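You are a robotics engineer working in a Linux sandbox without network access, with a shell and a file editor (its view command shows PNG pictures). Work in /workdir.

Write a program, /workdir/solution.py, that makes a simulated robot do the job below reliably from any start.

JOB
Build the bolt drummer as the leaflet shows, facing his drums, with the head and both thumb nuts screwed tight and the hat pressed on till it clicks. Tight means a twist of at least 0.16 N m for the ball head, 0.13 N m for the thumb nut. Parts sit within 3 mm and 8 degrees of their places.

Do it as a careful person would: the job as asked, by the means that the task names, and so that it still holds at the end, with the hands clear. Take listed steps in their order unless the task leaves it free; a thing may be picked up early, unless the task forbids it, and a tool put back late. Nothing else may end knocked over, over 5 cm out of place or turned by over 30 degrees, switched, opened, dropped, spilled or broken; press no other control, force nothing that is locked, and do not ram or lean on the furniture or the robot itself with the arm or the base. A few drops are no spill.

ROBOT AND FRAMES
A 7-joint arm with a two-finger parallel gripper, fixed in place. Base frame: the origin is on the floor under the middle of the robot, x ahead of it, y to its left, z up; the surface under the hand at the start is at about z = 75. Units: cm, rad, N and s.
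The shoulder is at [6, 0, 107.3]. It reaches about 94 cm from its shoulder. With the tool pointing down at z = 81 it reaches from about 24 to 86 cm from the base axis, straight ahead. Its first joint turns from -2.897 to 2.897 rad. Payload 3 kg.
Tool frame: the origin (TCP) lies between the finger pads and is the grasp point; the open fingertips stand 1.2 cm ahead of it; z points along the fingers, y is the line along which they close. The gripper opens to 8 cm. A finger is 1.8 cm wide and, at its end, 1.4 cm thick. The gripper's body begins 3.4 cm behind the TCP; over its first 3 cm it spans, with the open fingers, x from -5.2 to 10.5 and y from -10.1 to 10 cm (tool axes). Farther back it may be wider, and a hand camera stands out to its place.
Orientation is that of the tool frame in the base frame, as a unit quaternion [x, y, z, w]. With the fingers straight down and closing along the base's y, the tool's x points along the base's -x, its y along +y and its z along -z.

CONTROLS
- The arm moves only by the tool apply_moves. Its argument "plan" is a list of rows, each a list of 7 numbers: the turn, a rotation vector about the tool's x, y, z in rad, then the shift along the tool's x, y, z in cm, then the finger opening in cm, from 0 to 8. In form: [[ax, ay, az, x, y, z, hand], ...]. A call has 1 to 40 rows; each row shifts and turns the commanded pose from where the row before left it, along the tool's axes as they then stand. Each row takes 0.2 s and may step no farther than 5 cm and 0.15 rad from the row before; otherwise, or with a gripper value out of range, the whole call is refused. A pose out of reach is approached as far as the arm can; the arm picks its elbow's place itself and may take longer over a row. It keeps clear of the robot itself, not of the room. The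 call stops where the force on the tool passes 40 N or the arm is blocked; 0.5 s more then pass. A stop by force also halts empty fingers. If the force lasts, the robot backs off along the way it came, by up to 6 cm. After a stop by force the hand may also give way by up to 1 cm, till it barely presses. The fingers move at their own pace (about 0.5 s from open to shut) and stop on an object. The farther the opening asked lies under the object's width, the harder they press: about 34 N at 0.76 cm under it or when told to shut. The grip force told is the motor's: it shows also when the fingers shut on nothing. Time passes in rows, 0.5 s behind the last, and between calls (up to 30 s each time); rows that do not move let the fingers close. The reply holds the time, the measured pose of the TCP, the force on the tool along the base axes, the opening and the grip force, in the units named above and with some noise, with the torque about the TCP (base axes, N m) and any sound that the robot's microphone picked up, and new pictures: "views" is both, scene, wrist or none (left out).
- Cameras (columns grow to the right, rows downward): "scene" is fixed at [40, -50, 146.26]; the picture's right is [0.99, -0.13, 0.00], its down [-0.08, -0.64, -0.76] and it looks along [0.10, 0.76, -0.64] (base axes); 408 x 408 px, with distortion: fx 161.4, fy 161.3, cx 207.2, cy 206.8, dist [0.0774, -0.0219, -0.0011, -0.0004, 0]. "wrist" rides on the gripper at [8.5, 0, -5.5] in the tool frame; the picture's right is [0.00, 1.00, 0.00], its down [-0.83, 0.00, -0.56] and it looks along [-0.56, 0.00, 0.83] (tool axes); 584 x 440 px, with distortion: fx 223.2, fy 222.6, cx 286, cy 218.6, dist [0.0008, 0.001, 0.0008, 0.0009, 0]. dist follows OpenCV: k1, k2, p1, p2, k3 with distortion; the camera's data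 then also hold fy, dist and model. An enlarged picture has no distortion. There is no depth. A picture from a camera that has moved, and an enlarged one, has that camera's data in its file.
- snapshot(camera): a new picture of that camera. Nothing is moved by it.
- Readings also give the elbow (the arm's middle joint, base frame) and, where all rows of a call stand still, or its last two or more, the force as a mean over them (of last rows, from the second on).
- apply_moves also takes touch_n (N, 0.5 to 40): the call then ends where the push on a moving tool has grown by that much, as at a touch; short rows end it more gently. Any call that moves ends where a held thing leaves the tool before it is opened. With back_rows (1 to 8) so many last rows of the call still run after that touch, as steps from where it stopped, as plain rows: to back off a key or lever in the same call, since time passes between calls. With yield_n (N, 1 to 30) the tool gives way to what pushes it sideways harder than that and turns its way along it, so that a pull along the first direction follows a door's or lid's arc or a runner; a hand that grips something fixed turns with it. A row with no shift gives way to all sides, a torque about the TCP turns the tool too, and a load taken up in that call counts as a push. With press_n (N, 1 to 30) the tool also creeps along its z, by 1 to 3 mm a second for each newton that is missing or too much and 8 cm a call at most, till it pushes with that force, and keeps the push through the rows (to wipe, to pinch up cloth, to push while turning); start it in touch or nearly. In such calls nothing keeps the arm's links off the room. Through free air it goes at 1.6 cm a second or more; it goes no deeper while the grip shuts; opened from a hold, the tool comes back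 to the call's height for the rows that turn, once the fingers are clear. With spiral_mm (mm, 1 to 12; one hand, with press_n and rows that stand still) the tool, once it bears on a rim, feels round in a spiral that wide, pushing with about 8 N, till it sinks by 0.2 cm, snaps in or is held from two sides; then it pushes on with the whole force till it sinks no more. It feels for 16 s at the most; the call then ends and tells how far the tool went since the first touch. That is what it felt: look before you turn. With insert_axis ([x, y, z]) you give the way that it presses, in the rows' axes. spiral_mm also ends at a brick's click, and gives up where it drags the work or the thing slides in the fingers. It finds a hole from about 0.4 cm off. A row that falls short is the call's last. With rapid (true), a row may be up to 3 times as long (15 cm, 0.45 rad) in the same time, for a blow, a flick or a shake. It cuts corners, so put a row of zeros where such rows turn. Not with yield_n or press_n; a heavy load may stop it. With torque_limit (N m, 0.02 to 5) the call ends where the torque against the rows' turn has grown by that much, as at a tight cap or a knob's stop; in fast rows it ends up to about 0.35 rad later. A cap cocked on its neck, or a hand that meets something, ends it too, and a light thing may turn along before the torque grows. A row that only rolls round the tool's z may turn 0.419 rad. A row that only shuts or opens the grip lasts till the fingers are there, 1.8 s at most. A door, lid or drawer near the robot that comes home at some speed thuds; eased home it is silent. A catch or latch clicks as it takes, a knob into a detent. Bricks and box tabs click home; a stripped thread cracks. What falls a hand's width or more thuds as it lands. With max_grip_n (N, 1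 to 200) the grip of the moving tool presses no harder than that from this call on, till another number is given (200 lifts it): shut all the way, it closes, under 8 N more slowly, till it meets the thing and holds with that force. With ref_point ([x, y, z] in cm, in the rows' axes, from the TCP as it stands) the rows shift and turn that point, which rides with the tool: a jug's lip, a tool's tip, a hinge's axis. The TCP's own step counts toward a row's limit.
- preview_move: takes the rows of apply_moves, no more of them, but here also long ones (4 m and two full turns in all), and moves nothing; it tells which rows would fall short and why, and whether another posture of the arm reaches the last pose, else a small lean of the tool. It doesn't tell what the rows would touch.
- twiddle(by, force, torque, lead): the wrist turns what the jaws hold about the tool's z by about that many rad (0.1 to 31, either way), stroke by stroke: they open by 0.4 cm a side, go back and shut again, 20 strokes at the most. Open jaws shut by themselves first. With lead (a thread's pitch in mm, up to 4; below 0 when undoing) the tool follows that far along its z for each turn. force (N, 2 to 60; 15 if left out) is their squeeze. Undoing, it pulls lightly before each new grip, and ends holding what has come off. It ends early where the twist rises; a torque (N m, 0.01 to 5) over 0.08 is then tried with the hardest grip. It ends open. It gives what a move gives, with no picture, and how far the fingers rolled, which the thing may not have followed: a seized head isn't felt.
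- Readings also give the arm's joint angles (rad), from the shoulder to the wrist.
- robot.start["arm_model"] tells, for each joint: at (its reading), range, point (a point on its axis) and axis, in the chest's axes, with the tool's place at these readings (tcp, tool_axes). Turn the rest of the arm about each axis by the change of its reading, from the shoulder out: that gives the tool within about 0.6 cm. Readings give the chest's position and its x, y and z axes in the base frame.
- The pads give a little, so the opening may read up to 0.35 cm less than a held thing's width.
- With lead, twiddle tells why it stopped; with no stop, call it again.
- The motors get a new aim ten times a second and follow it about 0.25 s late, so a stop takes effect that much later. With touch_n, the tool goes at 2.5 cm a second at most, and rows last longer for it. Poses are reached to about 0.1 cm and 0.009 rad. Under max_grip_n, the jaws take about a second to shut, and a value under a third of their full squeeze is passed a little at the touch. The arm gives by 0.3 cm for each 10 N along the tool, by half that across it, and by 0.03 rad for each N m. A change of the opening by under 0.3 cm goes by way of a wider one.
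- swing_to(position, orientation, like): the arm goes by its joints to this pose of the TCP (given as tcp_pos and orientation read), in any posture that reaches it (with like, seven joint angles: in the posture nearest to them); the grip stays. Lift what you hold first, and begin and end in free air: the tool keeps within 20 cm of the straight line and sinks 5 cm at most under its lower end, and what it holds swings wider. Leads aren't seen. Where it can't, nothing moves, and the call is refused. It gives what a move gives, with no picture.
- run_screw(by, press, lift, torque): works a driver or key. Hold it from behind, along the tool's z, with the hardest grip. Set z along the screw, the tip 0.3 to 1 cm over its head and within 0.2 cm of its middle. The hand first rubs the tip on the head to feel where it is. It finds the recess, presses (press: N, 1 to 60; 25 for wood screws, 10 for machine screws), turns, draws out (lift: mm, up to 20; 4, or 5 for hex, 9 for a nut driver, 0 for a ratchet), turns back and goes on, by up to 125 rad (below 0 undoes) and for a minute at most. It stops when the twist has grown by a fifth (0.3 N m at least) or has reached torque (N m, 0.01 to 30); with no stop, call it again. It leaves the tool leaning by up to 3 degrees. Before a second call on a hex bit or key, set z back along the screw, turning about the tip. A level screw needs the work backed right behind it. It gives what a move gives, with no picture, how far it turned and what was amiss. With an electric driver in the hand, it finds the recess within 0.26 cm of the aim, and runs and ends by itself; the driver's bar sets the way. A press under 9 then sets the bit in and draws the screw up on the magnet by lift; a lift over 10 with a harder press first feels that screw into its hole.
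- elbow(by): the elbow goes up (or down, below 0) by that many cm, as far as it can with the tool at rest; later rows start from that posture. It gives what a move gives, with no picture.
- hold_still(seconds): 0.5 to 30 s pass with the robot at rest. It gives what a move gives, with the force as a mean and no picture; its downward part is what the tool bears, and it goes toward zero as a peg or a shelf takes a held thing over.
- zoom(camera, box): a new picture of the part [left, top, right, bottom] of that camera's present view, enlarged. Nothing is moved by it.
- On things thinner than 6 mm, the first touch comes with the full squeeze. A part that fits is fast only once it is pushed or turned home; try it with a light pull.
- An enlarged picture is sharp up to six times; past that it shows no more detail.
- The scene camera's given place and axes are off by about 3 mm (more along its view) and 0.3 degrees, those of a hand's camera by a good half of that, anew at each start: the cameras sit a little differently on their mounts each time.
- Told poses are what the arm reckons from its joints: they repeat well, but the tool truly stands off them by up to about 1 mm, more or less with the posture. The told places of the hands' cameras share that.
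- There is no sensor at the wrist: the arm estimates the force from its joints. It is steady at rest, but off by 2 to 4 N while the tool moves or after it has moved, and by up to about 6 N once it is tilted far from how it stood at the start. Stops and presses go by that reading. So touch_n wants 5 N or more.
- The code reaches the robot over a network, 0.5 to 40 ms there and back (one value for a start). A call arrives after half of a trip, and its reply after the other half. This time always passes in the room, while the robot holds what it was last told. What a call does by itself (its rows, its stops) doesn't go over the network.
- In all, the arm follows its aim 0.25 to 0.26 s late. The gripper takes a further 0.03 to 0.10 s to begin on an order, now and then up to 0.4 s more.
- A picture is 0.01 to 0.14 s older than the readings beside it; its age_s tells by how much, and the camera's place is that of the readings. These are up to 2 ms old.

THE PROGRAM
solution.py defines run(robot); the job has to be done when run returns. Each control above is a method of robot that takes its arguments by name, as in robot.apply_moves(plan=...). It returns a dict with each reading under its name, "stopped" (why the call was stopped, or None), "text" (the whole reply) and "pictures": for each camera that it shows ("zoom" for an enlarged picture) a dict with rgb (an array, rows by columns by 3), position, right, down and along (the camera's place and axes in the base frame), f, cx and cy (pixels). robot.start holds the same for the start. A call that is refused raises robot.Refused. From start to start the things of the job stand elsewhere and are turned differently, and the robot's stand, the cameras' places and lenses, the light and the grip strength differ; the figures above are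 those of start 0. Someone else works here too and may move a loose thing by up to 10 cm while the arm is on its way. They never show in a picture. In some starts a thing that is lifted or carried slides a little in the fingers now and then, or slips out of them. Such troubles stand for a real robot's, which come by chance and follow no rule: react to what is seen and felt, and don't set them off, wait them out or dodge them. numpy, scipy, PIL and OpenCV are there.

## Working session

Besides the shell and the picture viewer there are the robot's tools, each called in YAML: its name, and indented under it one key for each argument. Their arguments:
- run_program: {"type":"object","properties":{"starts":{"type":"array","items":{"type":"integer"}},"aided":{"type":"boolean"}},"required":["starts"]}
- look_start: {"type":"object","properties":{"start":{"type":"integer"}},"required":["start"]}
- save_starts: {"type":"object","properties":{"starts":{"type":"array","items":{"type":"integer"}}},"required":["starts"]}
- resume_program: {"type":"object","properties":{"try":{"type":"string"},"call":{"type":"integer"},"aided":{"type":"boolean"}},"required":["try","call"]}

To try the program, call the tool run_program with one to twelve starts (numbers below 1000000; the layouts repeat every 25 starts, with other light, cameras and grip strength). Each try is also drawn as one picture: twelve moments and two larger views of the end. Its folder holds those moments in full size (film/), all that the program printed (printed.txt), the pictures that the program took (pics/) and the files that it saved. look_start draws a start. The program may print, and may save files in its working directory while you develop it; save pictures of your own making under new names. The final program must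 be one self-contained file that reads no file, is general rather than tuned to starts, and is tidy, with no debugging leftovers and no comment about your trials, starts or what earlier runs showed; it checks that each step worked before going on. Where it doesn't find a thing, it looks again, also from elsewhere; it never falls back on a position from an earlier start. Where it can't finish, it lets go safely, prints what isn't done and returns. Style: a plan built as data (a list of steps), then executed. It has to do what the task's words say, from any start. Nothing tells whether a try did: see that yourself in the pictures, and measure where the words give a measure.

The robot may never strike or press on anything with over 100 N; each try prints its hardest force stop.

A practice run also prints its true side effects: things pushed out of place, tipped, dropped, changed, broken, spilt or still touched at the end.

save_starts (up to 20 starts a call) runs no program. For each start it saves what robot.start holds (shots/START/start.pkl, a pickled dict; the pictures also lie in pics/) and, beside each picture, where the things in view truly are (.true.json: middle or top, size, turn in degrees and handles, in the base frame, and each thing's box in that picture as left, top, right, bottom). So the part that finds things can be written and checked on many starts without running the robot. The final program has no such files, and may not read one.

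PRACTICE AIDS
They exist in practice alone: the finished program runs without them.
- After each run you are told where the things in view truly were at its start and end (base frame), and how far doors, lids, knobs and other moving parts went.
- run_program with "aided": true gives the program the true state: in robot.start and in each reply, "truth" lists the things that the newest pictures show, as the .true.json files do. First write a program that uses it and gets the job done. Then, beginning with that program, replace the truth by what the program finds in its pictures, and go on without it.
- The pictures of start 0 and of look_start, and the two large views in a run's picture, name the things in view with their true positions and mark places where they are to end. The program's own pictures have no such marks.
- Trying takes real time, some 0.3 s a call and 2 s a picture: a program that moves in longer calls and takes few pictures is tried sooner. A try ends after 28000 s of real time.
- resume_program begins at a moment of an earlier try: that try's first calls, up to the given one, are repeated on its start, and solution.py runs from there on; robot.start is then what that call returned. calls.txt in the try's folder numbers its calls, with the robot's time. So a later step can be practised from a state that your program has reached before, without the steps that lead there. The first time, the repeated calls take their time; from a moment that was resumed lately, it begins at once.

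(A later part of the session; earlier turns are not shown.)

```bash
cd /workdir && ls -la . src dev && wc -l src/*.py && cat dev/build.py
```

```text
.:
total 156
drwxr-xr-x   8 agent agent   4096 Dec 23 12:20 .
drwxr-xr-x  22 root  root    4096 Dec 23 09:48 ..
drwxr-xr-x   3 agent agent   4096 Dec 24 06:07 dev
drwxr-xr-x   2 agent agent   4096 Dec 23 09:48 pics
drwxr-xr-x 137 agent agent   4096 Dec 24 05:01 runs
drwxr-xr-x  27 agent agent   4096 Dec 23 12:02 shots
-rw-r--r--   1 agent agent 115928 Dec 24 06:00 solution.py
drwxr-xr-x   2 agent agent   4096 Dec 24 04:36 src
drwxr-xr-x   3 agent agent   4096 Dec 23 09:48 start0

dev:
total 17752
drwxr-xr-x  3 agent agent    4096 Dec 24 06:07 .
drwxr-xr-x  8 agent agent    4096 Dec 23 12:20 ..
-rw-r--r--  1 agent agent 7766209 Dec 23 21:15 b8.pkl
-rw-r--r--  1 agent agent    3092 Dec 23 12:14 base.py
-rw-r--r--  1 agent agent    1071 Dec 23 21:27 basin.py
-rw-r--r--  1 agent agent     317 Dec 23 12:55 build.py
-rw-r--r--  1 agent agent   11367 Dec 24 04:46 cov1.pkl
-rw-r--r--  1 agent agent     195 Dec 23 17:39 ed.py
-rw-r--r--  1 agent agent    4603 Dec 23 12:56 exp1.py
-rw-r--r--  1 agent agent     297 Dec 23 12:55 exp1_c.py
-rw-r--r--  1 agent agent    4010 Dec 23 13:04 exp2.py
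-rw-r--r--  1 agent agent    4143 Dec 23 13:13 exp3.py
-rw-r--r--  1 agent agent    1214 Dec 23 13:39 exp4.py
-rw-r--r--  1 agent agent     796 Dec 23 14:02 exp5.py
-rw-r--r--  1 agent agent    4301 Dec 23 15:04 exp6.py
-rw-r--r--  1 agent agent    4758 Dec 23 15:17 exp7.py
-rw-r--r--  1 agent agent    1242 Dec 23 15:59 exp8.py
-rw-r--r--  1 agent agent     608 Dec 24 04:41 fallen.pkl
-rw-r--r--  1 agent agent    1445 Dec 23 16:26 fitarm.py
-rw-r--r--  1 agent agent    2681 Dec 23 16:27 fitleg.py
-rw-r--r--  1 agent agent    1043 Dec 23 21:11 holds.py
-rw-r--r--  1 agent agent    1013 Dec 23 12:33 io_.py
-rw-r--r--  1 agent agent    5060 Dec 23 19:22 lib.py
-rw-r--r--  1 agent agent 2339774 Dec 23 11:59 m0.png
-rw-r--r--  1 agent agent 2235834 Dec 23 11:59 m1.png
-rw-r--r--  1 agent agent    1090 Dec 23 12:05 mont.py
-rw-r--r--  1 agent agent     392 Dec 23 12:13 mz.py
drwxr-xr-x 12 agent agent    4096 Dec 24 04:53 old
-rw-r--r--  1 agent agent    3591 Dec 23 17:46 parts0.pkl
-rw-r--r--  1 agent agent    3591 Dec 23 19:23 parts1.pkl
-rw-r--r--  1 agent agent    3591 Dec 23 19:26 parts10.pkl
-rw-r--r--  1 agent agent    3591 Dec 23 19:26 parts11.pkl
-rw-r--r--  1 agent agent    3591 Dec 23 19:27 parts12.pkl
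-rw-r--r--  1 agent agent    3591 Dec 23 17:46 parts13.pkl
-rw-r--r--  1 agent agent    3591 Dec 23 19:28 parts14.pkl
-rw-r--r--  1 agent agent    3591 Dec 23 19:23 parts15.pkl
-rw-r--r--  1 agent agent    3591 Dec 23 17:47 parts16.pkl
-rw-r--r--  1 agent agent    3591 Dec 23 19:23 parts17.pkl
-rw-r--r--  1 agent agent    3591 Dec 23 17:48 parts18.pkl
-rw-r--r--  1 agent agent    3591 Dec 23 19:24 parts19.pkl
-rw-r--r--  1 agent agent    3625 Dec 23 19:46 parts2.pkl
-rw-r--r--  1 agent agent    3414 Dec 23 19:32 parts20.pkl
-rw-r--r--  1 agent agent    3591 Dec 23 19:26 parts21.pkl
-rw-r--r--  1 agent agent    3591 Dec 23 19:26 parts22.pkl
-rw-r--r--  1 agent agent    3591 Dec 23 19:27 parts23.pkl
-rw-r--r--  1 agent agent    3591 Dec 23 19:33 parts24.pkl
-rw-r--r--  1 agent agent    3591 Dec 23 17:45 parts3.pkl
-rw-r--r--  1 agent agent    3591 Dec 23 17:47 parts4.pkl
-rw-r--r--  1 agent agent    3591 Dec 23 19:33 parts5.pkl
-rw-r--r--  1 agent agent    3591 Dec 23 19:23 parts6.pkl
-rw-r--r--  1 agent agent    3591 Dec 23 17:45 parts7.pkl
-rw-r--r--  1 agent agent    3253 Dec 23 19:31 parts8.pkl
-rw-r--r--  1 agent agent    3591 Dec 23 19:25 parts9.pkl
-rw-r--r--  1 agent agent    1231 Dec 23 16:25 pegs.py
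-rw-r--r--  1 agent agent    2292 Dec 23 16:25 pegs2.py
-rw-r--r--  1 agent agent    8222 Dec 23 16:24 prep.pkl
-rw-r--r--  1 agent agent     759 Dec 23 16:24 prep.py
-rw-r--r--  1 agent agent     386 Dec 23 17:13 prof.py
-rw-r--r--  1 agent agent    2108 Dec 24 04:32 rep.py
-rw-r--r--  1 agent agent    1092 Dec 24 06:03 rep2.py
-rw-r--r--  1 agent agent     600 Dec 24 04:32 rep_035_50.pkl
-rw-r--r--  1 agent agent     600 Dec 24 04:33 rep_035_54.pkl
-rw-r--r--  1 agent agent     600 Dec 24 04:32 rep_035_59.pkl
-rw-r--r--  1 agent agent     600 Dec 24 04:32 rep_035_60.pkl
-rw-r--r--  1 agent agent    1517 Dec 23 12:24 rob.py
-rw-r--r--  1 agent agent     596 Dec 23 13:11 rp.py
-rwxr-xr-x  1 agent agent     368 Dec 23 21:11 seg.sh
-rw-r--r--  1 agent agent     172 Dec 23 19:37 sh0.pkl
-rw-r--r--  1 agent agent     172 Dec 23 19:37 sh1.pkl
-rw-r--r--  1 agent agent     172 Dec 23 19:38 sh10.pkl
-rw-r--r--  1 agent agent     172 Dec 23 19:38 sh11.pkl
-rw-r--r--  1 agent agent     172 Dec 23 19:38 sh12.pkl
-rw-r--r--  1 agent agent     172 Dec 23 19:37 sh13.pkl
-rw-r--r--  1 agent agent     172 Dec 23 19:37 sh14.pkl
-rw-r--r--  1 agent agent     172 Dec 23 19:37 sh15.pkl
-rw-r--r--  1 agent agent     172 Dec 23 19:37 sh16.pkl
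-rw-r--r--  1 agent agent     172 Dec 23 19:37 sh17.pkl
-rw-r--r--  1 agent agent     172 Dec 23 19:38 sh18.pkl
-rw-r--r--  1 agent agent     172 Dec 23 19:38 sh19.pkl
-rw-r--r--  1 agent agent     172 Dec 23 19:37 sh2.pkl
-rw-r--r--  1 agent agent     172 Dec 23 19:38 sh20.pkl
-rw-r--r--  1 agent agent     172 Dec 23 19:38 sh21.pkl
-rw-r--r--  1 agent agent     172 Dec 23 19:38 sh22.pkl
-rw-r--r--  1 agent agent     172 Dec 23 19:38 sh23.pkl
-rw-r--r--  1 agent agent     172 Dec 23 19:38 sh24.pkl
-rw-r--r--  1 agent agent     172 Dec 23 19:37 sh3.pkl
-rw-r--r--  1 agent agent     172 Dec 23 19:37 sh4.pkl
-rw-r--r--  1 agent agent     172 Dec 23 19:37 sh5.pkl
-rw-r--r--  1 agent agent     172 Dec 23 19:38 sh6.pkl
-rw-r--r--  1 agent agent     172 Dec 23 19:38 sh7.pkl
-rw-r--r--  1 agent agent     172 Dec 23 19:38 sh8.pkl
-rw-r--r--  1 agent agent     172 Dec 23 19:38 sh9.pkl
-rw-r--r--  1 agent agent     874 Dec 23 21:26 stable.py
-rw-r--r--  1 agent agent    1486 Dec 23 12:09 stats.py
-rw-r--r--  1 agent agent    1477 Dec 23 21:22 surv.py
-rw-r--r--  1 agent agent    5744 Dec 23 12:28 survey_prog.py
-rw-r--r--  1 agent agent    1196 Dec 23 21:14 t1.py
-rw-r--r--  1 agent agent     882 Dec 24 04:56 t10.py
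-rw-r--r--  1 agent agent     441 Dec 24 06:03 t11.py
-rw-r--r--  1 agent agent     451 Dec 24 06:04 t12.py
-rw-r--r--  1 agent agent    1006 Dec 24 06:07 t13.py
-rw-r--r--  1 agent agent     673 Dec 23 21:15 t2.py
-rw-r--r--  1 agent agent     533 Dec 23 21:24 t3.py
-rw-r--r--  1 agent agent     597 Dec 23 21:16 t4.py
-rw-r--r--  1 agent agent    1780 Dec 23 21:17 t5.py
-rw-r--r--  1 agent agent     617 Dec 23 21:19 t6.py
-rw-r--r--  1 agent agent     445 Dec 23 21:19 t7.py
-rw-r--r--  1 agent agent     771 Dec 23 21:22 t8.py
-rw-r--r--  1 agent agent     586 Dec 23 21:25 t9.py
-rw-r--r--  1 agent agent     710 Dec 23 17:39 tb2.py
-rw-r--r--  1 agent agent    1511 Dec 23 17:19 tboard.py
-rw-r--r--  1 agent agent     875 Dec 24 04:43 tcov.py
-rw-r--r--  1 agent agent     584 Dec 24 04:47 tcov2.py
-rw-r--r--  1 agent agent    1499 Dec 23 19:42 tdiag.py
-rw-r--r--  1 agent agent    1317 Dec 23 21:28 tfall.py
-rw-r--r--  1 agent agent    1424 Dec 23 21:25 tfind.py
-rw-r--r--  1 agent agent     759 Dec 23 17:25 tik.py
-rw-r--r--  1 agent agent    1236 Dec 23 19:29 tone.py
-rw-r--r--  1 agent agent    1565 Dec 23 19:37 tplan.py
-rw-r--r--  1 agent agent    1237 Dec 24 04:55 tres.py
-rw-r--r--  1 agent agent     457 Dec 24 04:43 tres2.py
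-rw-r--r--  1 agent agent     801 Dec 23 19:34 tshow.py
-rw-r--r--  1 agent agent    1617 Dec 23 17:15 tspots.py
-rw-r--r--  1 agent agent     639 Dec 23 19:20 tw.py
-rw-r--r--  1 agent agent 3243739 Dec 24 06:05 v.png
-rw-r--r--  1 agent agent 2017084 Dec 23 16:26 v2.png
-rw-r--r--  1 agent agent    3062 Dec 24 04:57 x_drop.py
-rw-r--r--  1 agent agent     581 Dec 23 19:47 x_free.py
-rw-r--r--  1 agent agent    1591 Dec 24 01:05 x_log.py
-rw-r--r--  1 agent agent     603 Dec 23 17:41 x_survey.py
-rw-r--r--  1 agent agent    2647 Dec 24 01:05 x_tight.py
-rw-r--r--  1 agent agent    4161 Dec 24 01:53 x_trace.py

src:
total 152
drwxr-xr-x 2 agent agent  4096 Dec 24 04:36 .
drwxr-xr-x 8 agent agent  4096 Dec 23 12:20 ..
-rw-r--r-- 1 agent agent  2370 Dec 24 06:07 a_head.py
-rw-r--r-- 1 agent agent  8966 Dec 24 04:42 b_shapes.py
-rw-r--r-- 1 agent agent 13069 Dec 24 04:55 c_parts.py
-rw-r--r-- 1 agent agent 11546 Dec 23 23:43 d_sight.py
-rw-r--r-- 1 agent agent 15320 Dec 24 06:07 e_find.py
-rw-r--r-- 1 agent agent  6184 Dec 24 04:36 f_reach.py
-rw-r--r-- 1 agent agent  8164 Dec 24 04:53 g_arm.py
-rw-r--r-- 1 agent agent  8947 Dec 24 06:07 h_bench.py
-rw-r--r-- 1 agent agent 11706 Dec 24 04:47 i_plan.py
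-rw-r--r-- 1 agent agent 10647 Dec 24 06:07 i_rescue.py
-rw-r--r-- 1 agent agent 24996 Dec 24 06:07 j_build.py
-rw-r--r-- 1 agent agent  2322 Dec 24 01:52 k_job.py
    90 src/a_head.py
   219 src/b_shapes.py
   270 src/c_parts.py
   242 src/d_sight.py
   266 src/e_find.py
   122 src/f_reach.py
   174 src/g_arm.py
   171 src/h_bench.py
   240 src/i_plan.py
   188 src/i_rescue.py
   502 src/j_build.py
    54 src/k_job.py
  2538 total
"""python3 dev/build.py [extra.py ...] : src/*.py (+extras) -> solution.py"""
import glob,sys
s=''.join(open(f).read() for f in sorted(glob.glob('/workdir/src/*.py')))
for f in sys.argv[1:]: s+='\n\n'+open(f).read()
open('/workdir/solution.py','w').write(s); compile(s,'s','exec'); print(len(s.splitlines()),'lines')
```

```bash
cd /workdir && cat src/j_build.py
```

```text
# ---------------------------------------------------------------- handling the parts

HARDEST = 200  # grip
SIDESTEPS = [(-6.5, 0, -1), (0, 6, -1), (0, -6, -1), (4, 0, -4)]  # to a second place to look from, in the tool's axes
SECOND_LOOKS = [(-4, -5, 8), (4, -5, 8)]  # from a post's tip
NUDGES = [(0, 0), (0.1, 0), (-0.1, 0), (0, 0.1), (0, -0.1)]  # tries at a post, along and across the camera's view


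class Hold(NamedTuple):
    """A part in the fingers."""
    name: str
    pose: np.ndarray  # in the tool's frame
    width: float
    pinch: tuple

    @property
    def kind(self):
        return KIT[self.name]

    @property
    def load(self):
        cloud = self.kind.shape.cloud
        return [Block(carry(self.pose, corners(*zip(cloud.min(0), cloud.max(0)))))]

    @property
    def reach(self):
        """How far it may hang from the tool, should it swing."""
        return length(carry(self.pose, self.kind.shape.cloud)).max()


class Handler:
    """Picks parts up and puts them down."""

    def __init__(self, arm, bench):
        self.arm, self.bench, self.hold, self.shunned, self.last_seen = arm, bench, None, [], None

    def planner(self, name, part=None):
        return Rescuer(KIT[name], self.bench.room(part), self.arm.shoulder, self.shunned)

    def look_twice(self, near, points):
        """Views of some points from beside a tool pose (from two sides, if that pose hides them), then from the pose."""
        arm, room, load, views = self.arm, self.bench.room(), self.hold.load if self.hold else (), []
        fars = [shift(z=3) @ near @ shift(*step) for step in SIDESTEPS]
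        fars = [shift(z=max(room.headroom(far, 8, 1.2), room.rise(far, load, 1.5))) @ far for far in fars]
        *hidden, blind = [room.hides(points.mean(0), arm.camera(tool)) for tool in (*fars, near)]
        *rolls, roll = Posture(np.array([*fars, near]), arm.shoulder).roll
        awkward = np.minimum(arm.strain(fars), 9) + 9 * (np.abs(rolls - roll) > 2)
        first, second, *_ = np.argsort(awkward + (0, 0.8, 0.8, 1.5) + 3 * np.array(hidden))
        for pose in fars[first], *[fars[second]] * bool(blind and awkward[second] < 9), near:
            arm.travel(pose, room, load)
            views.append(arm.look(points))
        return views

    def fetch(self, name, seat):
        """Takes a loose part in a grasp that suits its seat; where there is none, it first lays the part otherwise."""
        for _ in range(6):
            if self.arm.crooked:
                self.arm.straighten()
            part = self.bench.find(name, self.last_seen)
            self.last_seen = part.middle
            move, opening = self.approach(part, seat)
            if move is None:
                self.rescue(part)
                continue
            self.pick(part, move.grasp, opening)
            self.arm.rise(1.5, pace=0.5)
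            self.check_hold()
            if move.seat is seat:
                return
            self.park(move.seat)
        raise Setback("it can't be laid so as to suit its seat")

    def plan(self, part, seat):
        """The next move to make with a part; None where there is none, or it can't be lifted straight up."""
        others = FITTINGS + self.bench.bodies(part)
        here, *above = (depth_in((part.kind.shape, shift(z=z) @ part.pose), others) for z in np.arange(0, 8, 0.4))
        if max(above) < max(here + 0.1, 0.3):
            return self.planner(part.name, part).plan(part.pose, seat)

    def vantage(self, part):
        """A tool pose over a part from which the camera sees much of it."""
        arm, bench, room = self.arm, self.bench, self.bench.room()
        tools = bench.stations(part.middle, [Z * 7])[0] @ [turn(Z * roll) for roll in np.arange(0, 6.1, 0.5)]
        tools = [shift(z=room.headroom(tool, 8, 1.2)) @ tool for tool in tools]
        seen = [len(seen_outline(*part.body, arm.camera(tool), FITTINGS + bench.bodies(part))[0]) for tool in tools]
        return tools[np.argmax(seen / (1 + arm.strain(tools)))]

    def approach(self, part, seat):
        """Goes over a part and measures it there; tells the move to make with it, if any, and the opening to come with."""
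        arm, move = self.arm, None if ground_under(part.middle) == PLATE else self.plan(part, seat)
        for _ in range(4):
            arm.opening = min(move.grasp.span + 2.5, 8) if move else 8.0
            near = shift(z=5) @ part.pose @ move.grasp.pose if move else self.vantage(part)
            self.shunned.append(shift(z=-5) @ near)
            self.inspect(part, near)
            self.shunned.pop()
            planner = self.planner(part.name, part)
            for again in (False, True):
                move = self.plan(part, seat) if again else move
                opening = move and planner.opening(part, move.grasp)
                if opening and np.abs(shift(z=5) @ part.pose @ move.grasp.pose - near)[:3, :3].max() < 0.3:
                    return move, opening
            if move is None:
                break
        return None, None

    def inspect(self, part, near):
        """Measures a loose part anew from close by; where it is not there, it is struck off."""
        bench, shape = self.bench, part.kind.shape
        views = self.look_twice(near, about(carry(part.pose, shape.centre), shape.radius + 1))
        views, covers = [view.reduced(part.middle) for view in views], FITTINGS + bench.bodies(part)
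        swept = sweep(shape, [part.pose], views, (1.2 * X, 1.2 * Y), 0.1, covers)
        seen = likelier(*(settled(part.name, pose, views, covers, 0.25) for pose in (part.pose, swept)))
        if seen.support < 0.4:
            seen = likelier(seen, *searched_about(part.middle, views, part.name, covers))
        for names, share in (([part.name], 1), (sorted(set(bench.unbuilt) - {part.name}), 1 / 3)):
            rivals = judged(guesses_about(part.middle, views, names, share), views, covers, 3)
            seen = likelier(seen, rivals[0]) if rivals else seen
        if seen.support < (0.6 if by_the_plinth(seen.middle) else 0.3):
            tilted = tilted_to_fit(seen, views, covers)
            seen = likelier(seen, tilted) if believable(tilted, views, covers) else seen
        still_there = fit(seen.kind.shape, seen.pose, views[1:], loose(0.001, 0.05), 0.1, covers).support > 0.2
        if not (still_there and believable(seen, views, covers)):
            bench.strike_off(part)
            raise Setback("it is not where it was seen")
        if seen.name != part.name:
            bench.strike_off(part)
            self.last_seen = bench.enter(seen)
            raise Setback(f"that is a {seen.name}")
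        part.pose, part.support, part.proof = seen.pose, seen.support, seen.proof

    def pick(self, part, grasp, opening):
        arm, tool, leeway = self.arm, part.pose @ grasp.pose, 2 if grasp.path else 1
        entry, arm.opening = tool @ shift(z=-grasp.back), opening
        arm.move(shift(z=5) @ entry, shift(z=2.5) @ entry, pace=2.0)
        arm.settle(shift(z=2.5) @ entry)
        self.shunned.append(tool)
        with self.way_back(entry):
            if arm.feel(entry, 0.3) and grasp.back:
                arm.feel(tool, 0.2)
            if length(arm.tool[:3, 3] - tool[:3, 3]) > 0.3 * leeway:
                raise Setback("the fingers met something on their way down")
            arm.grip(0, max_grip_n=part.kind.squeeze)
            if arm.shut or not -0.5 < (arm.width - grasp.width) / leeway < 0.35:
                arm.grip(opening)
                self.bench.doubt(part)
                raise Setback("the fingers did not close on it")
        if not grasp.path:
            self.shunned.pop()
        self.bench.loose.remove(part)
        x, _, z = carry(inverse(arm.tool) @ tool, grasp.pinch) - grasp.pinch
        self.hold = Hold(part.name, shift(x, 0, z) @ inverse(grasp.closed), grasp.width, grasp.pinch)

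    @contextmanager
    def way_back(self, entry):
        """After a setback, draws the fingers back the way they came."""
        try:
            yield
        except Setback:
            self.arm.feel(shift(z=max(self.arm.tool[2, 3] - entry[2, 3], 0) + 0.2) @ entry, 0.3)
            raise

    def rescue(self, part):
        """Brings a part that is hemmed in to a freer place."""
        planner = self.planner(part.name, part)
        if snatch := planner.snatch(part.pose):
            self.draw_out(part, *snatch)
        elif part.support > 0.3 and (drag := planner.drag(part.pose)):
            self.drag(part, drag)
        else:
            self.bench.doubt(part)
            raise Setback("there is no way to take it")

    def drag(self, part, drag):
        """Drags a part along under a fingertip."""
        arm, entry = self.arm, drag.tool @ shift(z=-drag.back)
        arm.opening = drag.opening
        arm.travel(shift(z=2.5) @ entry, self.bench.room())
        arm.settle(shift(z=2.5) @ entry)
        self.shunned.append(drag.tool)
        with self.way_back(entry):
            if arm.feel(shift(z=0.1) @ entry, 0.3):
                arm.feel(shift(z=0.1) @ drag.tool, 0.2)
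            if length(arm.tool[:3, 3] - drag.tool[:3, 3]) > 0.7:
                raise Setback("the fingers met something on their way down")
        arm.feel(shift(z=-0.6) @ drag.tool, 0.1)
        arm.rise(-0.15)
        start = shift(z=-0.15) @ arm.tool
        arm.run_rows(arm.rows(arm.tool, start, 1.0) + arm.rows(start, shift(*drag.way) @ start, 0.4), touch_n=18)
        part.pose = shift(*(arm.tool - start)[:2, 3]) @ part.pose
        end = shift(*(arm.tool - drag.tool)[:2, 3], 0.2) @ drag.tool
        arm.move(end, end @ shift(z=-drag.out), shift(z=1) @ end @ shift(z=-drag.out), pace=0.5)

    def draw_out(self, part, grasp, opening):
        """Draws a part out from among other things by a rough grasp, and lays it on a free place."""
        arm, room = self.arm, self.bench.room(part)
        entry, arm.opening = part.pose @ grasp.pose @ shift(z=-grasp.back), opening
        arm.travel(shift(z=5) @ entry, self.bench.room())
        self.pick(part, grasp, opening)
        tools = [shift(*step) @ arm.tool for step in grasp.path]
        clear = shift(z=room.rise(tools[-1], self.hold.load, 0.5) + 1) @ tools[-1]
        with self.way_back(entry):
            if not all(arm.feel(tool, 0.2) for tool in (*tools[1:], clear)):
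                self.hold = None
                arm.grip(opening)
                raise Setback("it does not come free")
        self.check_hold()
        self.set_down()

    def check_hold(self):
        if self.arm.emptied:
            raise Setback("it slipped from the fingers")

    def measure_hold(self, view):
        """Settles how the part lies in the fingers, where it may have slid or swung."""
        tool, shape = self.arm.tool, self.hold.kind.shape
        pose, pinch, across = tool @ self.hold.pose, carry(tool, self.hold.pinch), tool[:3, 1]
        down, level = across * across[2] - Z, np.cross(across, Z)
        swung = [shift(*0.35 * down) @ nudged(pose, pinch, np.append(across * swing, np.zeros(3)))
                 for swing in np.arange(-0.7, 0.71, 0.07)]
        starts = pose, sweep(shape, swung, [view], [0.45 * down], 0.08), sweep(shape, [pose], [view], [0.6 * level], 0.08)
        freedom = loose((0.02, 0.06, 0.02), (0.1, 0.05, 0.1), tool)
        match = likelier(*(fit(shape, start, [view], freedom, 0.2, pivot=pinch) for start in starts), margin=1.5)
        if match.support > 0.2:
            self.hold = self.hold._replace(pose=inverse(tool) @ match.pose)

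    def measure_post(self, views, tip):
        """Moves the arm's origin so that the post or stud with that tip is where the views show it."""
        shape, pose = next((part.body for part in self.bench.built if gap_to(tip, [part.body]) < 0.1), (PLINTH, HERE))
        covers = [body for body in self.bench.bodies() if body[0] is not shape]
        views[-1].covers.append((self.hold.kind.shape, self.arm.tool @ self.hold.pose))
        swept = sweep(shape, [pose], views, (0.6 * X, 0.6 * Y), 0.06, covers)
        match = likelier(*(fit(shape, start, views, loose(0.001, 0.1), 0.15, covers, tip) for start in (pose, swept)))
        if match.support > 0.15:
            self.arm.origin = self.arm.origin @ shift(*(carry(match.pose @ inverse(pose), tip) - tip)[:2])

    def seating(self, seat, near=None):
        """The tool's pose with the held part on a seat, and how far above that to let go."""
        seat = seat._replace(slack=seat.slack + 0.3)
        _, pose, height = self.planner(self.hold.name).put(self.hold.pose, self.hold.width, seat, near)
        if pose is None:
            raise Setback("it lies in the fingers so that it can't be put there")
        return pose @ inverse(self.hold.pose), height

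    def aim(self, seat):
        """Carries the part over a seat and measures both; tells their seating."""
        kind, tool = self.hold.kind, self.seating(seat, self.arm.tool if self.over(seat) else None)[0]
        trunk = carry(seat.pose, kind.trunk)
        tip, over = np.append(trunk.mean(0)[:2], trunk[:, 2].min() + seat.lead), shift(z=seat.lead + seat.slack + 1.6)
        views = self.look_twice(over @ tool, np.vstack([about(tip, 2.2), carry(over @ seat.pose, kind.shape.cloud)]))
        self.check_hold()
        self.measure_hold(views[-1])
        if seat.lead:
            self.measure_post(views, tip)
        return self.seating(seat, tool)

    def over(self, seat):
        return length((self.arm.tool @ self.hold.pose - seat.pose)[:2, 3]) < 1

    def enter(self, seat):
        """Brings the held part onto the end of its post; tells their seating."""
        arm = self.arm
        for nudge in NUDGES:
            tool, height = self.aim(seat)
            along = unit((arm.camera(tool).eye - tool[:3, 3]) * (1, 1, 0))
            tool = shift(*nudge[0] * along + nudge[1] * np.cross(Z, along)) @ tool
            arm.move(shift(z=seat.lead + 1.6) @ tool, shift(z=seat.lead + 0.4) @ tool, pace=1.0)
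            arm.settle(shift(z=seat.lead + 0.4) @ tool)
            arm.feel(shift(z=max(seat.lead - 0.7, height)) @ tool, 0.12)
            self.check_hold()
            if arm.tool[2, 3] - tool[2, 3] < seat.lead - min(0.42, 0.55 * seat.lead):
                return tool, height
            arm.move(shift(z=seat.lead + 1.6) @ tool, pace=1.0)
        raise Setback("it does not go onto its post")

    def let_go(self):
        """Opens the fingers and lifts them a little."""
        self.arm.grip(self.arm.width + LETTING_GO + 0.08)
        self.hold = None
        self.arm.rise(1.5, pace=0.5)

    def park(self, seat):
        """Puts the held part down on the board; one that is to topple there counts as missing."""
        tool, height = self.aim(seat)
        self.arm.move(shift(z=seat.slack + 1.6) @ tool)
        self.arm.feel(shift(z=height + 0.03) @ tool, 0.15)
        self.check_hold()
        part = Part(self.hold.name, self.arm.tool @ self.hold.pose)
        self.bench.loose += [] if seat.slack else [part]
        self.last_seen = part.middle
        self.let_go()

    def set_down(self):
        """Puts the held part down on a free place of the board, however it lies in the fingers."""
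        arm, room, hold = self.arm, self.bench.room(), self.hold
        spots = self.planner(hold.name).free_spots()
        cloud = carry(placed(arm.tool, np.zeros(3)) @ hold.pose, hold.kind.shape.cloud)
        tool = placed(arm.tool, -np.append(cloud.mean(0)[:2], cloud[:, 2].min() + 0.2))
        tools = [shift(*spot) @ turn(Z * yaw) @ tool for spot in spots for yaw in np.arange(-3, 3, 0.5)]
        heights = np.array([room.headroom(tool, hold.width + LETTING_GO) for tool in tools])
        best = np.argmin(np.minimum(arm.strain(tools), 9) + 3 * heights)
        arm.travel(shift(z=heights[best] + hold.reach) @ tools[best], room, [box(*[(-hold.reach, hold.reach)] * 3)])
        arm.feel(shift(z=heights[best]) @ tools[best], 0.3)
        self.last_seen = arm.tool[:3, 3]
        self.let_go()

    def recover(self):
        """Leaves the hand empty and clear of everything."""
        for _ in range(3):
            with suppress(Setback):
                if self.hold and self.arm.emptied:
                    self.last_seen, width, self.hold = self.arm.tool[:3, 3], self.hold.width, None
                    self.arm.grip(width + LETTING_GO)
                if self.hold:
                    self.set_down()
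                return self.arm.rise(max(self.bench.room().headroom(self.arm.tool, self.arm.width, 2.0), 3.0))
            with suppress(Setback):
                self.arm.straighten()


# ---------------------------------------------------------------- building

class Thread(NamedTuple):
    pitch: float
    entry: float  # how far above its seat the part takes
    grip: float  # how far above its seat the fingers turn it
    spare: float  # turns beyond its seat that quick strokes may go
    twist: float  # what it must hold against, in N m


class Step(NamedTuple):
    action: str  # a method of Builder
    name: str  # of the part
    seat: Seat
    thread: Thread = None


class Builder(Handler):
    """Carries out steps."""

    def __init__(self, arm, bench):
        super().__init__(arm, bench)
        self.part = None  # the step's part, once it is on its post

    def do(self, step):
        self.part, self.shunned, self.last_seen = None, [], None
        for _ in range(12):
            try:
                return getattr(self, step.action)(step)
            except Setback as setback:
                print(f"{step.name}: {setback}")
                if self.hold and self.arm.emptied and self.over(step.seat):  # it may have fallen onto its post
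                    self.count_in(Part(step.name, step.seat.pose))
                self.recover()
        raise Failure(f"the {step.name} could not be put on")

    def put_on(self, name, seat):
        """Fetches a part and lets it down its post, unless that is done."""
        if not self.part:
            self.fetch(name, seat)
            tool, height = self.enter(seat)
            self.arm.feel(shift(z=height + 0.03) @ tool, 0.3)
            self.count_in(Part(name, tool @ self.hold.pose))
            self.let_go()

    def count_in(self, part):
        self.part = part
        self.bench.built.append(part)

    def take_back(self, trouble, seen=True):
        """Counts the step's part as loose again, or as missing."""
        self.bench.built.remove(self.part)
        self.bench.loose += [self.part] * seen
        self.part, self.last_seen = None, self.part.middle
        raise Setback(trouble)

    def gauge(self, seat, expected=0.3):
        """Tells how far the step's part is above a seat; where that is more than expected, it looks from elsewhere too."""
        arm, part, shape = self.arm, self.part, self.part.kind.shape
        arm.rise(max(seat.pose[2, 3] + seat.lead + part.kind.height + 2.5 - arm.tool[2, 3], 1.0))
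        points = np.vstack([about(carry(shift(z=z) @ seat.pose, shape.centre), shape.radius) for z in (0, seat.lead)])
        covers = FITTINGS + self.bench.bodies(part)
        rest = shift(*carry(seat.pose, Z * part.kind.height / 2) - part.middle) @ part.pose
        yaws = np.arange(-0.5, 0.51, 0.1) if part.kind.sides else [0]
        guesses = [shift(z=seat.lead / 2) @ rest @ turn(Z * yaw) for yaw in yaws]
        freedom, heights = loose((0.02, 0.02, 0.08), (0.03, 0.03, 0.15)), []
        for station in None, *self.bench.stations(seat.pose[:3, 3] + seat.lead * Z, SECOND_LOOKS):
            if station is not None:
                self.bench.visit(station)
            view = arm.look(points)
            swept = sweep(shape, guesses, [view], [Z * (seat.lead / 2 + 0.3)], 0.06, covers)
            match = likelier(*(fit(shape, pose, [view], freedom, 0.15, covers, pose[:3, 3]) for pose in (rest, swept)))
            if match.support > 0.22:
                part.pose = match.pose
                heights.append(part.middle[2] - carry(rest, Z * part.kind.height / 2)[2])
                if abs(heights[-1]) <= expected or len(heights) > 1:
                    break
        if not heights:
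            self.take_back("it is not on its post", seen=False)
        return heights[-1]

    def slide_on(self, step):
        self.put_on(step.name, step.seat)
        if abs(self.gauge(step.seat)) > 0.3:
            self.take_back("it does not lie on its seat")
        if self.part.kind.sides == 1 and length(turn_between(step.seat.pose, self.part.pose)) > deg(4.5):
            self.take_back("it has turned on its way down")

    def press_on(self, step):
        arm = self.arm
        if not self.part:
            self.fetch(step.name, step.seat)
            arm.clicked = False
            tool, _ = self.enter(step.seat)
            self.press(shift(z=-0.8) @ tool)
            self.count_in(Part(step.name, tool @ self.hold.pose))
            self.let_go()
        self.gauge(step.seat)
        if not arm.clicked:
            top = self.bench.stations(carry(step.seat.pose, Z * self.part.kind.height), [Z * 1.2])[0]
            arm.opening = 0.0
            arm.travel(shift(z=1.5) @ top, self.bench.room())
            self.press(shift(z=-0.8) @ top)
            arm.rise(2.0)
        if not arm.clicked:
            raise Setback("it has not clicked")

    def press(self, limit):
        """Goes down in small steps till something clicks or bears hard, or down to a limit."""
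        arm = self.arm
        free = arm.reading["ft_force"][2]
        for _ in range(int((arm.tool[2, 3] - limit[2, 3]) / 0.1)):
            if arm.clicked or arm.reading["ft_force"][2] - free > 20:
                return
            arm.run_rows(arm.rows(arm.tool, shift(z=-0.1) @ arm.tool, 1.0))

    def screw_on(self, step):
        seat, thread = step.seat, step.thread
        self.put_on(step.name, Seat(shift(z=thread.entry) @ seat.pose, seat.lead - thread.entry))
        height = self.gauge(seat, thread.entry + 0.3)
        wrench = Wrench(self.arm, self.bench.room(self.part), self.part, seat.pose[2, 3] + thread.grip)
        wrench.take_up(self.bench.room())
        wrench.run_down(2 * np.pi * ((thread.entry if height > 0.3 else max(height, 0)) / thread.pitch + thread.spare))
        tight = wrench.tighten(thread.twist)
        self.arm.rise(1.5, pace=0.5)
        if not tight:
            raise Setback("it is not yet tight")
        if self.gauge(seat, 0.25) > 0.25:
            raise Setback("it binds above its seat")


class Wrench:
    """The upright hand turning a part on its post, stroke by stroke, within the angle that is free for it."""

    def __init__(self, arm, room, part, z):
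        self.arm, width = arm, part.kind.pinches[0].width
        self.shut, self.opened = max(width - 1.0, 0), width + 0.6
        out = part.pose[:3, 3] - arm.shoulder
        tools = [downward(np.arctan2(out[1], out[0]) - roll, (*part.pose[:2, 3], z)) for roll in np.arange(-3.2, 1.7, 0.05)]
        free = np.isfinite(arm.strain(tools)) & [room.headroom(tool, self.opened, 0.15) <= 0 for tool in tools]
        runs = [list(run) for is_free, run in groupby(range(len(tools)), free.__getitem__) if is_free]
        run = max(runs, key=len, default=[])
        if len(run) < 8:
            raise Failure(f"there is no room to turn the {part.name}")
        spare = max((len(run) - 60) // 2, 0)
        self.start, self.angle = tools[run[spare]], 0.05 * (len(run) - 1 - 2 * spare)

    def take_up(self, room):
        self.arm.opening = self.opened
        self.arm.travel(shift(z=3) @ self.start, room)
        self.arm.settle(shift(z=3) @ self.start)
        self.arm.grip(self.opened, max_grip_n=HARDEST)
        self.arm.feel(self.start, 0.3)
        self.arm.settle(self.start)

    def stroke(self, by):
        """The rows that grip, bear down a little and turn, then open and go back."""
        count = int(np.ceil(by / 0.4))
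        forth = [(0, 0), (0, 0.06), *[(by / count, 0)] * count, (0, 0)]
        back = [(0, 0), (0, 0), (0, -0.06), *[(-by / count, 0)] * count, (0, 0)]
        return [[0, 0, roll, 0, 0, down, opening]
                for rows, opening in ((forth, self.shut), (back, self.opened)) for roll, down in rows]

    def run_down(self, angle):
        count = int(np.ceil(angle / self.angle))
        for _ in range(count):
            if not self.arm.run_rows(self.stroke(angle / count)):
                trouble = self.arm.reading["stopped"]
                self.arm.grip(self.opened)
                raise Setback(trouble)

    def tighten(self, twist):
        """Has the wrist try the part in the middle of the free angle; tells whether it held against that twist."""
        stroke = min(self.angle, 0.6)
        for margin in (1.2, 1.1, 1.03):
            self.arm.move(self.start @ turn(Z * (self.angle - stroke) / 2))
            reply = self.arm.call("twiddle", by=stroke, force=60, torque=margin * twist)
            if "rose to the torque asked for" in reply["text"]:
                return True
        return False
```

```bash
cd /workdir && cat src/i_rescue.py src/k_job.py
```

```text
# ---------------------------------------------------------------- getting at a part that is hemmed in

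ROUGH_TURNS = np.array([downward(heading, (0, 0, 0), lean) @ turn(X * tilt) for heading, lean, tilt in
                        product(deg(np.arange(0, 360, 10)), deg([-40, -27, -14, 0, 14, 27, 40, 52, 62]), deg([-16, 0, 16]))])
COMPASS = ring(np.zeros(3), Z, 1, 0.78)[0]


def thinned(points, cell):
    return points[np.unique(np.rint(points / cell), axis=0, return_index=True)[1]]


def bites(cloud):
    """For a part's points in the tool's axes: places of the tool at which the pads close on it, its widths, and costs."""
    aims = thinned(cloud, (0.4, 2.0, 0.3))
    x, y, z = np.float32(cloud.T[:, None] - aims.T[..., None])

    def extent(chosen):
        return np.where(chosen, y, 0).min(1, keepdims=True), np.where(chosen, y, 0).max(1, keepdims=True)

    between, low, high = (np.abs(x) < 0.95) & (z < 0.4), 0, 0
    for _ in range(3):
        taken = between & (y > low - 2.2) & (y < high + 2.2)
        low, high = extent(taken)
    on_pad = taken & (np.abs(x) < 0.65) & (z < 0.17) & (z > -1.4)
    inner_low, inner_high = extent(on_pad)
    touches = on_pad & (y < inner_low + 0.08), on_pad & (y > inner_high - 0.08)
    left, right = (np.stack([(x * touch).sum(1), (z * touch).sum(1)], 1) / touch.sum(1)[:, None] for touch in touches)
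    width = (high - low)[:, 0]
    slant = (width - (inner_high - inner_low)[:, 0]) / np.minimum(0.5 * width + 1e-3, 0.6)
    skew = length(left - right) / (width + 0.5)
    good = (width > 0.2) & (slant < 0.4) & (skew < 0.55) & ((z * taken).min(1) > -3.6)
    return (aims + (low + high) / 2 * Y - 0.8 * Z)[good], width[good], (4 * slant + 3 * skew + 0.25 / (width + 0.1) + 0.2 * width)[good]


def thickets(tips, widths, points):
    """For some places of the tool, whether points in its axes lie plainly within the fingers or the palm."""
    x, y, z = np.float32(points.T[:, None] - tips.T[..., None])
    x, y = np.abs(x), np.abs(y)
    out = y - widths[:, None] / 2
    in_fingers = (x < 0.95) & (z < 1.25) & (out > 0.2) & (out < np.maximum(1.7, 1.5 - 0.48 * z))
    return np.where(z > -3.3, in_fingers, (x < 1.9) & (y < 10.3)).any(1)


class Maze:
    """The ways to draw a part out from among other things, on a grid of shifts (x, y, up)."""
    CELL, SIZE, START = 0.2, (47, 47, 60), np.array([23, 23, 0])

    def __init__(self, shape, pose, room):
        cloud = carry(pose, shape.cloud)
        meetings = self.cells(room.near(cloud, 4.8)[:, None] - carry(pose, shape.core)).reshape(-1, 3)
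        meetings = np.ravel_multi_index(meetings[((meetings >= 0) & (meetings < self.SIZE)).all(1)].T, self.SIZE)
        cells = np.arange(np.prod(self.SIZE)).reshape(self.SIZE)
        shifts, cloud = self.shifts(cells), thinned(cloud, 0.4)
        sunk = (ground_under(cloud + shifts[:, :, :1]) - cloud[:, 2]).max(-1, keepdims=True)
        grounded = shifts[..., 2] < sunk - max(sunk[tuple(self.START)], 0) - 0.1
        self.snags = 0.05 * np.bincount(meetings, minlength=cells.size) + 3 * grounded.ravel()
        steps = np.array([step for step in product((-1, 0, 1), (-1, 0, 1), (0, 1)) if any(step)])
        starts = np.tile(cells[1:-1, 1:-1, :-1].reshape(-1, 1), len(steps))
        ends = starts + steps @ cells.strides // cells.itemsize
        tolls = self.snags[ends] + 0.25 * self.CELL * length(steps[:, :2]) + 1e-4
        graph = csr_matrix((tolls.ravel(), (ends.ravel(), starts.ravel())), (cells.size, cells.size))
        self.costs, self.onward, _ = dijkstra(graph, indices=cells[..., -1].ravel(), return_predecessors=True, min_only=True)

    def cells(self, shifts):
        return np.rint(shifts / self.CELL).astype(int) + self.START

    def shifts(self, cells):
        return self.CELL * (np.stack(np.unravel_index(cells, self.SIZE), -1) - self.START)

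    def line(self, end):
        return list(np.ravel_multi_index(self.cells(np.linspace(0 * end, end, 1 + int(length(end) / self.CELL))).T, self.SIZE))

    def way(self, first):
        """The cost of the best way out that begins with that shift, and its shifts till it goes straight up."""
        chain = self.line(first)
        cost = self.snags[chain[1:]].sum() + 0.25 * length(first[:2]) + self.costs[chain[-1]]
        while self.onward[chain[-1]] >= 0:
            chain.append(self.onward[chain[-1]])
        path = self.shifts(chain)
        last = np.flatnonzero(length(np.diff(path[:, :2], axis=0))).max(initial=-1) + 1
        return cost, tuple(path[last::-2][::-1])


class Drag(NamedTuple):
    """A fingertip's way with a part under it."""
    tool: np.ndarray  # just over the part
    opening: float
    back: float  # how much of the way in runs along the fingers
    way: np.ndarray
    out: float  # the same for the way out


class Rescuer(Planner):
    """Finds ways to get a part out from among other things, however it then lies in the fingers."""

    def passes(self, tool, opening, path):
        """Whether the hand can follow a path of shifts and then rise."""
        tool = shift(z=self.lowness(tool[None])[0] + 0.02) @ tool
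        return (self.room.headroom(shift(*path[-1]) @ tool, opening, 0.05) <= 0
                and not any(self.room.in_hand(shift(*step) @ tool, opening, 0.03) for step in path[:-1]))

    def rough_grasps(self, pose):
        """Tool poses at which the pads close on some of the part, its width there, and the least that they cost."""
        cloud, found = carry(pose, self.kind.shape.cloud), []
        near = thinned(self.room.near(cloud, 13), 0.45)
        turns = shift(*cloud.mean(0)) @ ROUGH_TURNS
        for tool in turns[np.isfinite(self.bounds(turns, 2.5))]:
            tips, widths, costs = bites(carry(inverse(tool), cloud))
            free = ~thickets(tips, widths, carry(inverse(tool), near))
            found += [(tool @ shift(*tip), *rest) for tip, *rest in zip(tips[free], widths[free], costs[free])]
        tools, widths, costs = map(np.array, zip(*found)) if found else (np.zeros((0, 4, 4)), [], [])
        return tools, widths, costs + self.bounds(tools) + 0.15 * length(tools[:, :3, 3] - cloud.mean(0))

    def snatch(self, pose):
        """The best rough grasp on the part and the opening to come with; None where there is none."""
        tools, widths, bounds = self.rough_grasps(pose)
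        room, maze = self.room.plus((self.kind.shape, pose)), Maze(self.kind.shape, pose, self.room)
        ways = sorted(map(maze.way, [0 * Z, *(3 * COMPASS + 0.2 * Z)]), key=lambda way: way[0])

        def cost_of(i):
            tool, width, held = tools[i], widths[i], inverse(pose) @ tools[i]
            for back in 0, 2, 4:
                grasp = Grasp(held, held, (0, 0, 0.8), width, width, 0, back)
                cost, opening = self.pick_cost(tool, grasp, room)
                for toll, path in [ways[0], maze.way(-max(back, 2) * tool[:3, 2]), *ways[1:]] if opening else ():
                    if toll < ways[0][0] + 2 and self.passes(tool, width, path):
                        return bounds[i] + cost + 0.2 * back + toll - ways[0][0], (grasp._replace(path=path), opening)
            return np.inf, None

        return cheapest(bounds, cost_of, 40)[2]

    def ease(self, middle):
        """How freely the upright hand could come down on the part, were its middle there."""
        tools = np.array([downward(heading, (*middle[:2], ground_under(middle) + 1.35)) for heading in np.arange(0, 3.1, 0.26)])
        needs = np.array([self.room.headroom(tool, min(2 * self.kind.shape.radius + 1.2, 8)) for tool in tools])
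        return min(np.exp(-needs / 2).sum(), 5)

    def slides(self, pose):
        """The straight ways that the part is free to slide, each as its shifts in steps, and what each shift is worth."""
        shape, cloud = self.kind.shape, carry(pose, self.kind.shape.cloud)
        near = carry(inverse(pose), self.room.near(cloud, 13))

        def gap(step):
            return min(shape.distance(near - step @ pose[:3, :3]).min(initial=1), NEIGHBOURS[0].distance(cloud + step).min(),
                       (cloud[:, 2] - ground_under(cloud + step)).min() + 0.2)

        least = min(gap(0 * Z) - 0.1, 0.05)
        ways = [list(takewhile(lambda step: gap(step) > least, np.outer(np.arange(0.75, 12.1, 0.75), way)))
                for way in ring(np.zeros(3), Z, 1, 0.39)[0]]
        return [(way, [self.ease(cloud.mean(0) + step) - 0.05 * length(step) for step in way]) for way in ways if len(way) > 1]

    def fingertips_on(self, pose):
        """Tool poses and openings that put the lowest edge of a finger on top of the part."""
        trunk, found = carry(pose, self.kind.shape.solids[0].skin(0.25)), []
        tops, turns = thinned(trunk[trunk[:, 2] > trunk[:, 2].max() - 0.15], 1.0), shift(*trunk.mean(0)) @ ROUGH_TURNS
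        for tool, opening, side in product(turns[np.isfinite(self.bounds(turns, 4))], (0.2, 4.0, 8.0), (-1, 1)):
            tip = carry(tool, corners((-0.9, 0.9), side * (opening / 2 + np.array([0, 1.4])), (1.2,)))
            if side * tool[2, 1] < 0.01:
                found += [(shift(*top - tip[tip[:, 2] < tip[:, 2].min() + 0.05].mean(0)) @ tool, opening) for top in tops]
        return found

    def drag(self, pose):
        """The best way to drag the part toward the open under a fingertip; None where there is none."""
        slides, starts = self.slides(pose), self.fingertips_on(pose)
        if not (slides and starts):
            return None
        most, middle = max(max(worths) for _, worths in slides), carry(pose, self.kind.shape.centre)
        bounds = 0.3 * self.bounds(np.array([tool for tool, _ in starts]), 0.1) - most
        bounds += [0.03 * length((tool[:3, 3] - middle)[:2]) for tool, _ in starts]

        def way_in(tool, opening):
            backs = () if self.room.in_hand(tool, opening, 0.08) else (0, 2, 4)
            return next((back for back in backs if self.room.headroom(tool @ shift(z=-back), opening, 0.08) <= 0), None)

        def cost_of(i):
            (tool, opening), best = starts[i], (np.inf, None)
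            tool = shift(z=0.12) @ tool
            for way, worths in slides if (back := way_in(tool, opening)) is not None else ():
                for step, worth in zip(way, worths) if -max(worths) < best[0] else ():
                    if (out := way_in(shift(*step) @ tool, opening)) is None:
                        break
                    if -worth < best[0] and length(step) > 1:
                        best = -worth, Drag(tool, opening, back, step, out)
            return bounds[i] + most + best[0] + self.repeats(tool), best[1]

        return cheapest(bounds, cost_of, 60)[2]


# ---------------------------------------------------------------- the job

def on(support, z, name, yaw=0.0, action="slide_on", thread=None):
    """The step that puts a part over a post or pin (x, y, top) down to height z."""
    x, y, top = support
    return Step(action, name, Seat(shift(x, y, z) @ turn(Z * yaw), top - z - KIT[name].mouth), thread)


CENTRE_POST, LEFT_POST, RIGHT_POST = (0, 8.8, 86.6), (-8.21, 6.6, 83.46), (8.21, 6.6, 84.49)
LEFT_PIN, RIGHT_PIN, CROWN = (-4.2, 3, 80.2), (4.2, 3, 80.2), (0, 8.8, 88.25)
HEAD_THREAD = Thread(pitch=0.125, entry=0.5, grip=1.75, spare=0.6, twist=0.16)
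NUT_THREAD = Thread(pitch=0.1, entry=0.66, grip=1.42, spare=1.0, twist=0.13)

PLAN = [  # in the leaflet's order
    on(LEFT_PIN, PLATE, "brass sleeve"),
    on(RIGHT_PIN, PLATE, "brass sleeve"),
    on(CENTRE_POST, PLATE, "long nut"),
    Step("slide_on", "ball bearing", Seat(shift(0, 1.3, 78.73) @ turn(X * deg(90)), 0.7)),
    on(CENTRE_POST, 79.6, "wide washer"),
    on(RIGHT_PIN, 79.1, "six-sided drum"),
    on(LEFT_PIN, 79.1, "copper drum"),
    on(CENTRE_POST, 79.85, "leg nut", yaw=deg(1)),  # tightening the head turns both nuts back a little
    on(RIGHT_POST, PLATE, "tall sleeve"),
    on(LEFT_POST, PLATE, "steel sleeve"),
    on(CENTRE_POST, 81.05, "coil spring"),
    on(LEFT_POST, 80.9, "small cymbal"),
    on(CENTRE_POST, 84.08, "arm nut", yaw=deg(2)),
    on(RIGHT_POST, 82.9, "large cymbal"),
    on(LEFT_POST, 81.35, "felt washer"),
    on(CENTRE_POST, 85.2, "ball head", action="screw_on", thread=HEAD_THREAD),
    on(LEFT_POST, 81.83, "small cymbal"),
    on(CROWN, 87.72, "hat", action="press_on"),
    on(LEFT_POST, 82.27, "thumb nut", action="screw_on", thread=NUT_THREAD),
    on(RIGHT_POST, 83.37, "thumb nut", action="screw_on", thread=NUT_THREAD),
]


def run(robot):
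    arm, steps = Arm(robot), list(PLAN)
    builder = Builder(arm, Bench(arm, [step.name for step in steps]))
    try:
        builder.bench.find_board()
        builder.bench.take_stock()
        while steps:
            builder.do(steps[0])
            steps.pop(0)
        print("The drummer is built.")
    except (Failure, Setback) as reason:
        print(f"Stopped: {reason}. Not done: {', '.join(step.name for step in steps)}.")
    builder.recover()
    with suppress(Setback):
        arm.straighten()
```

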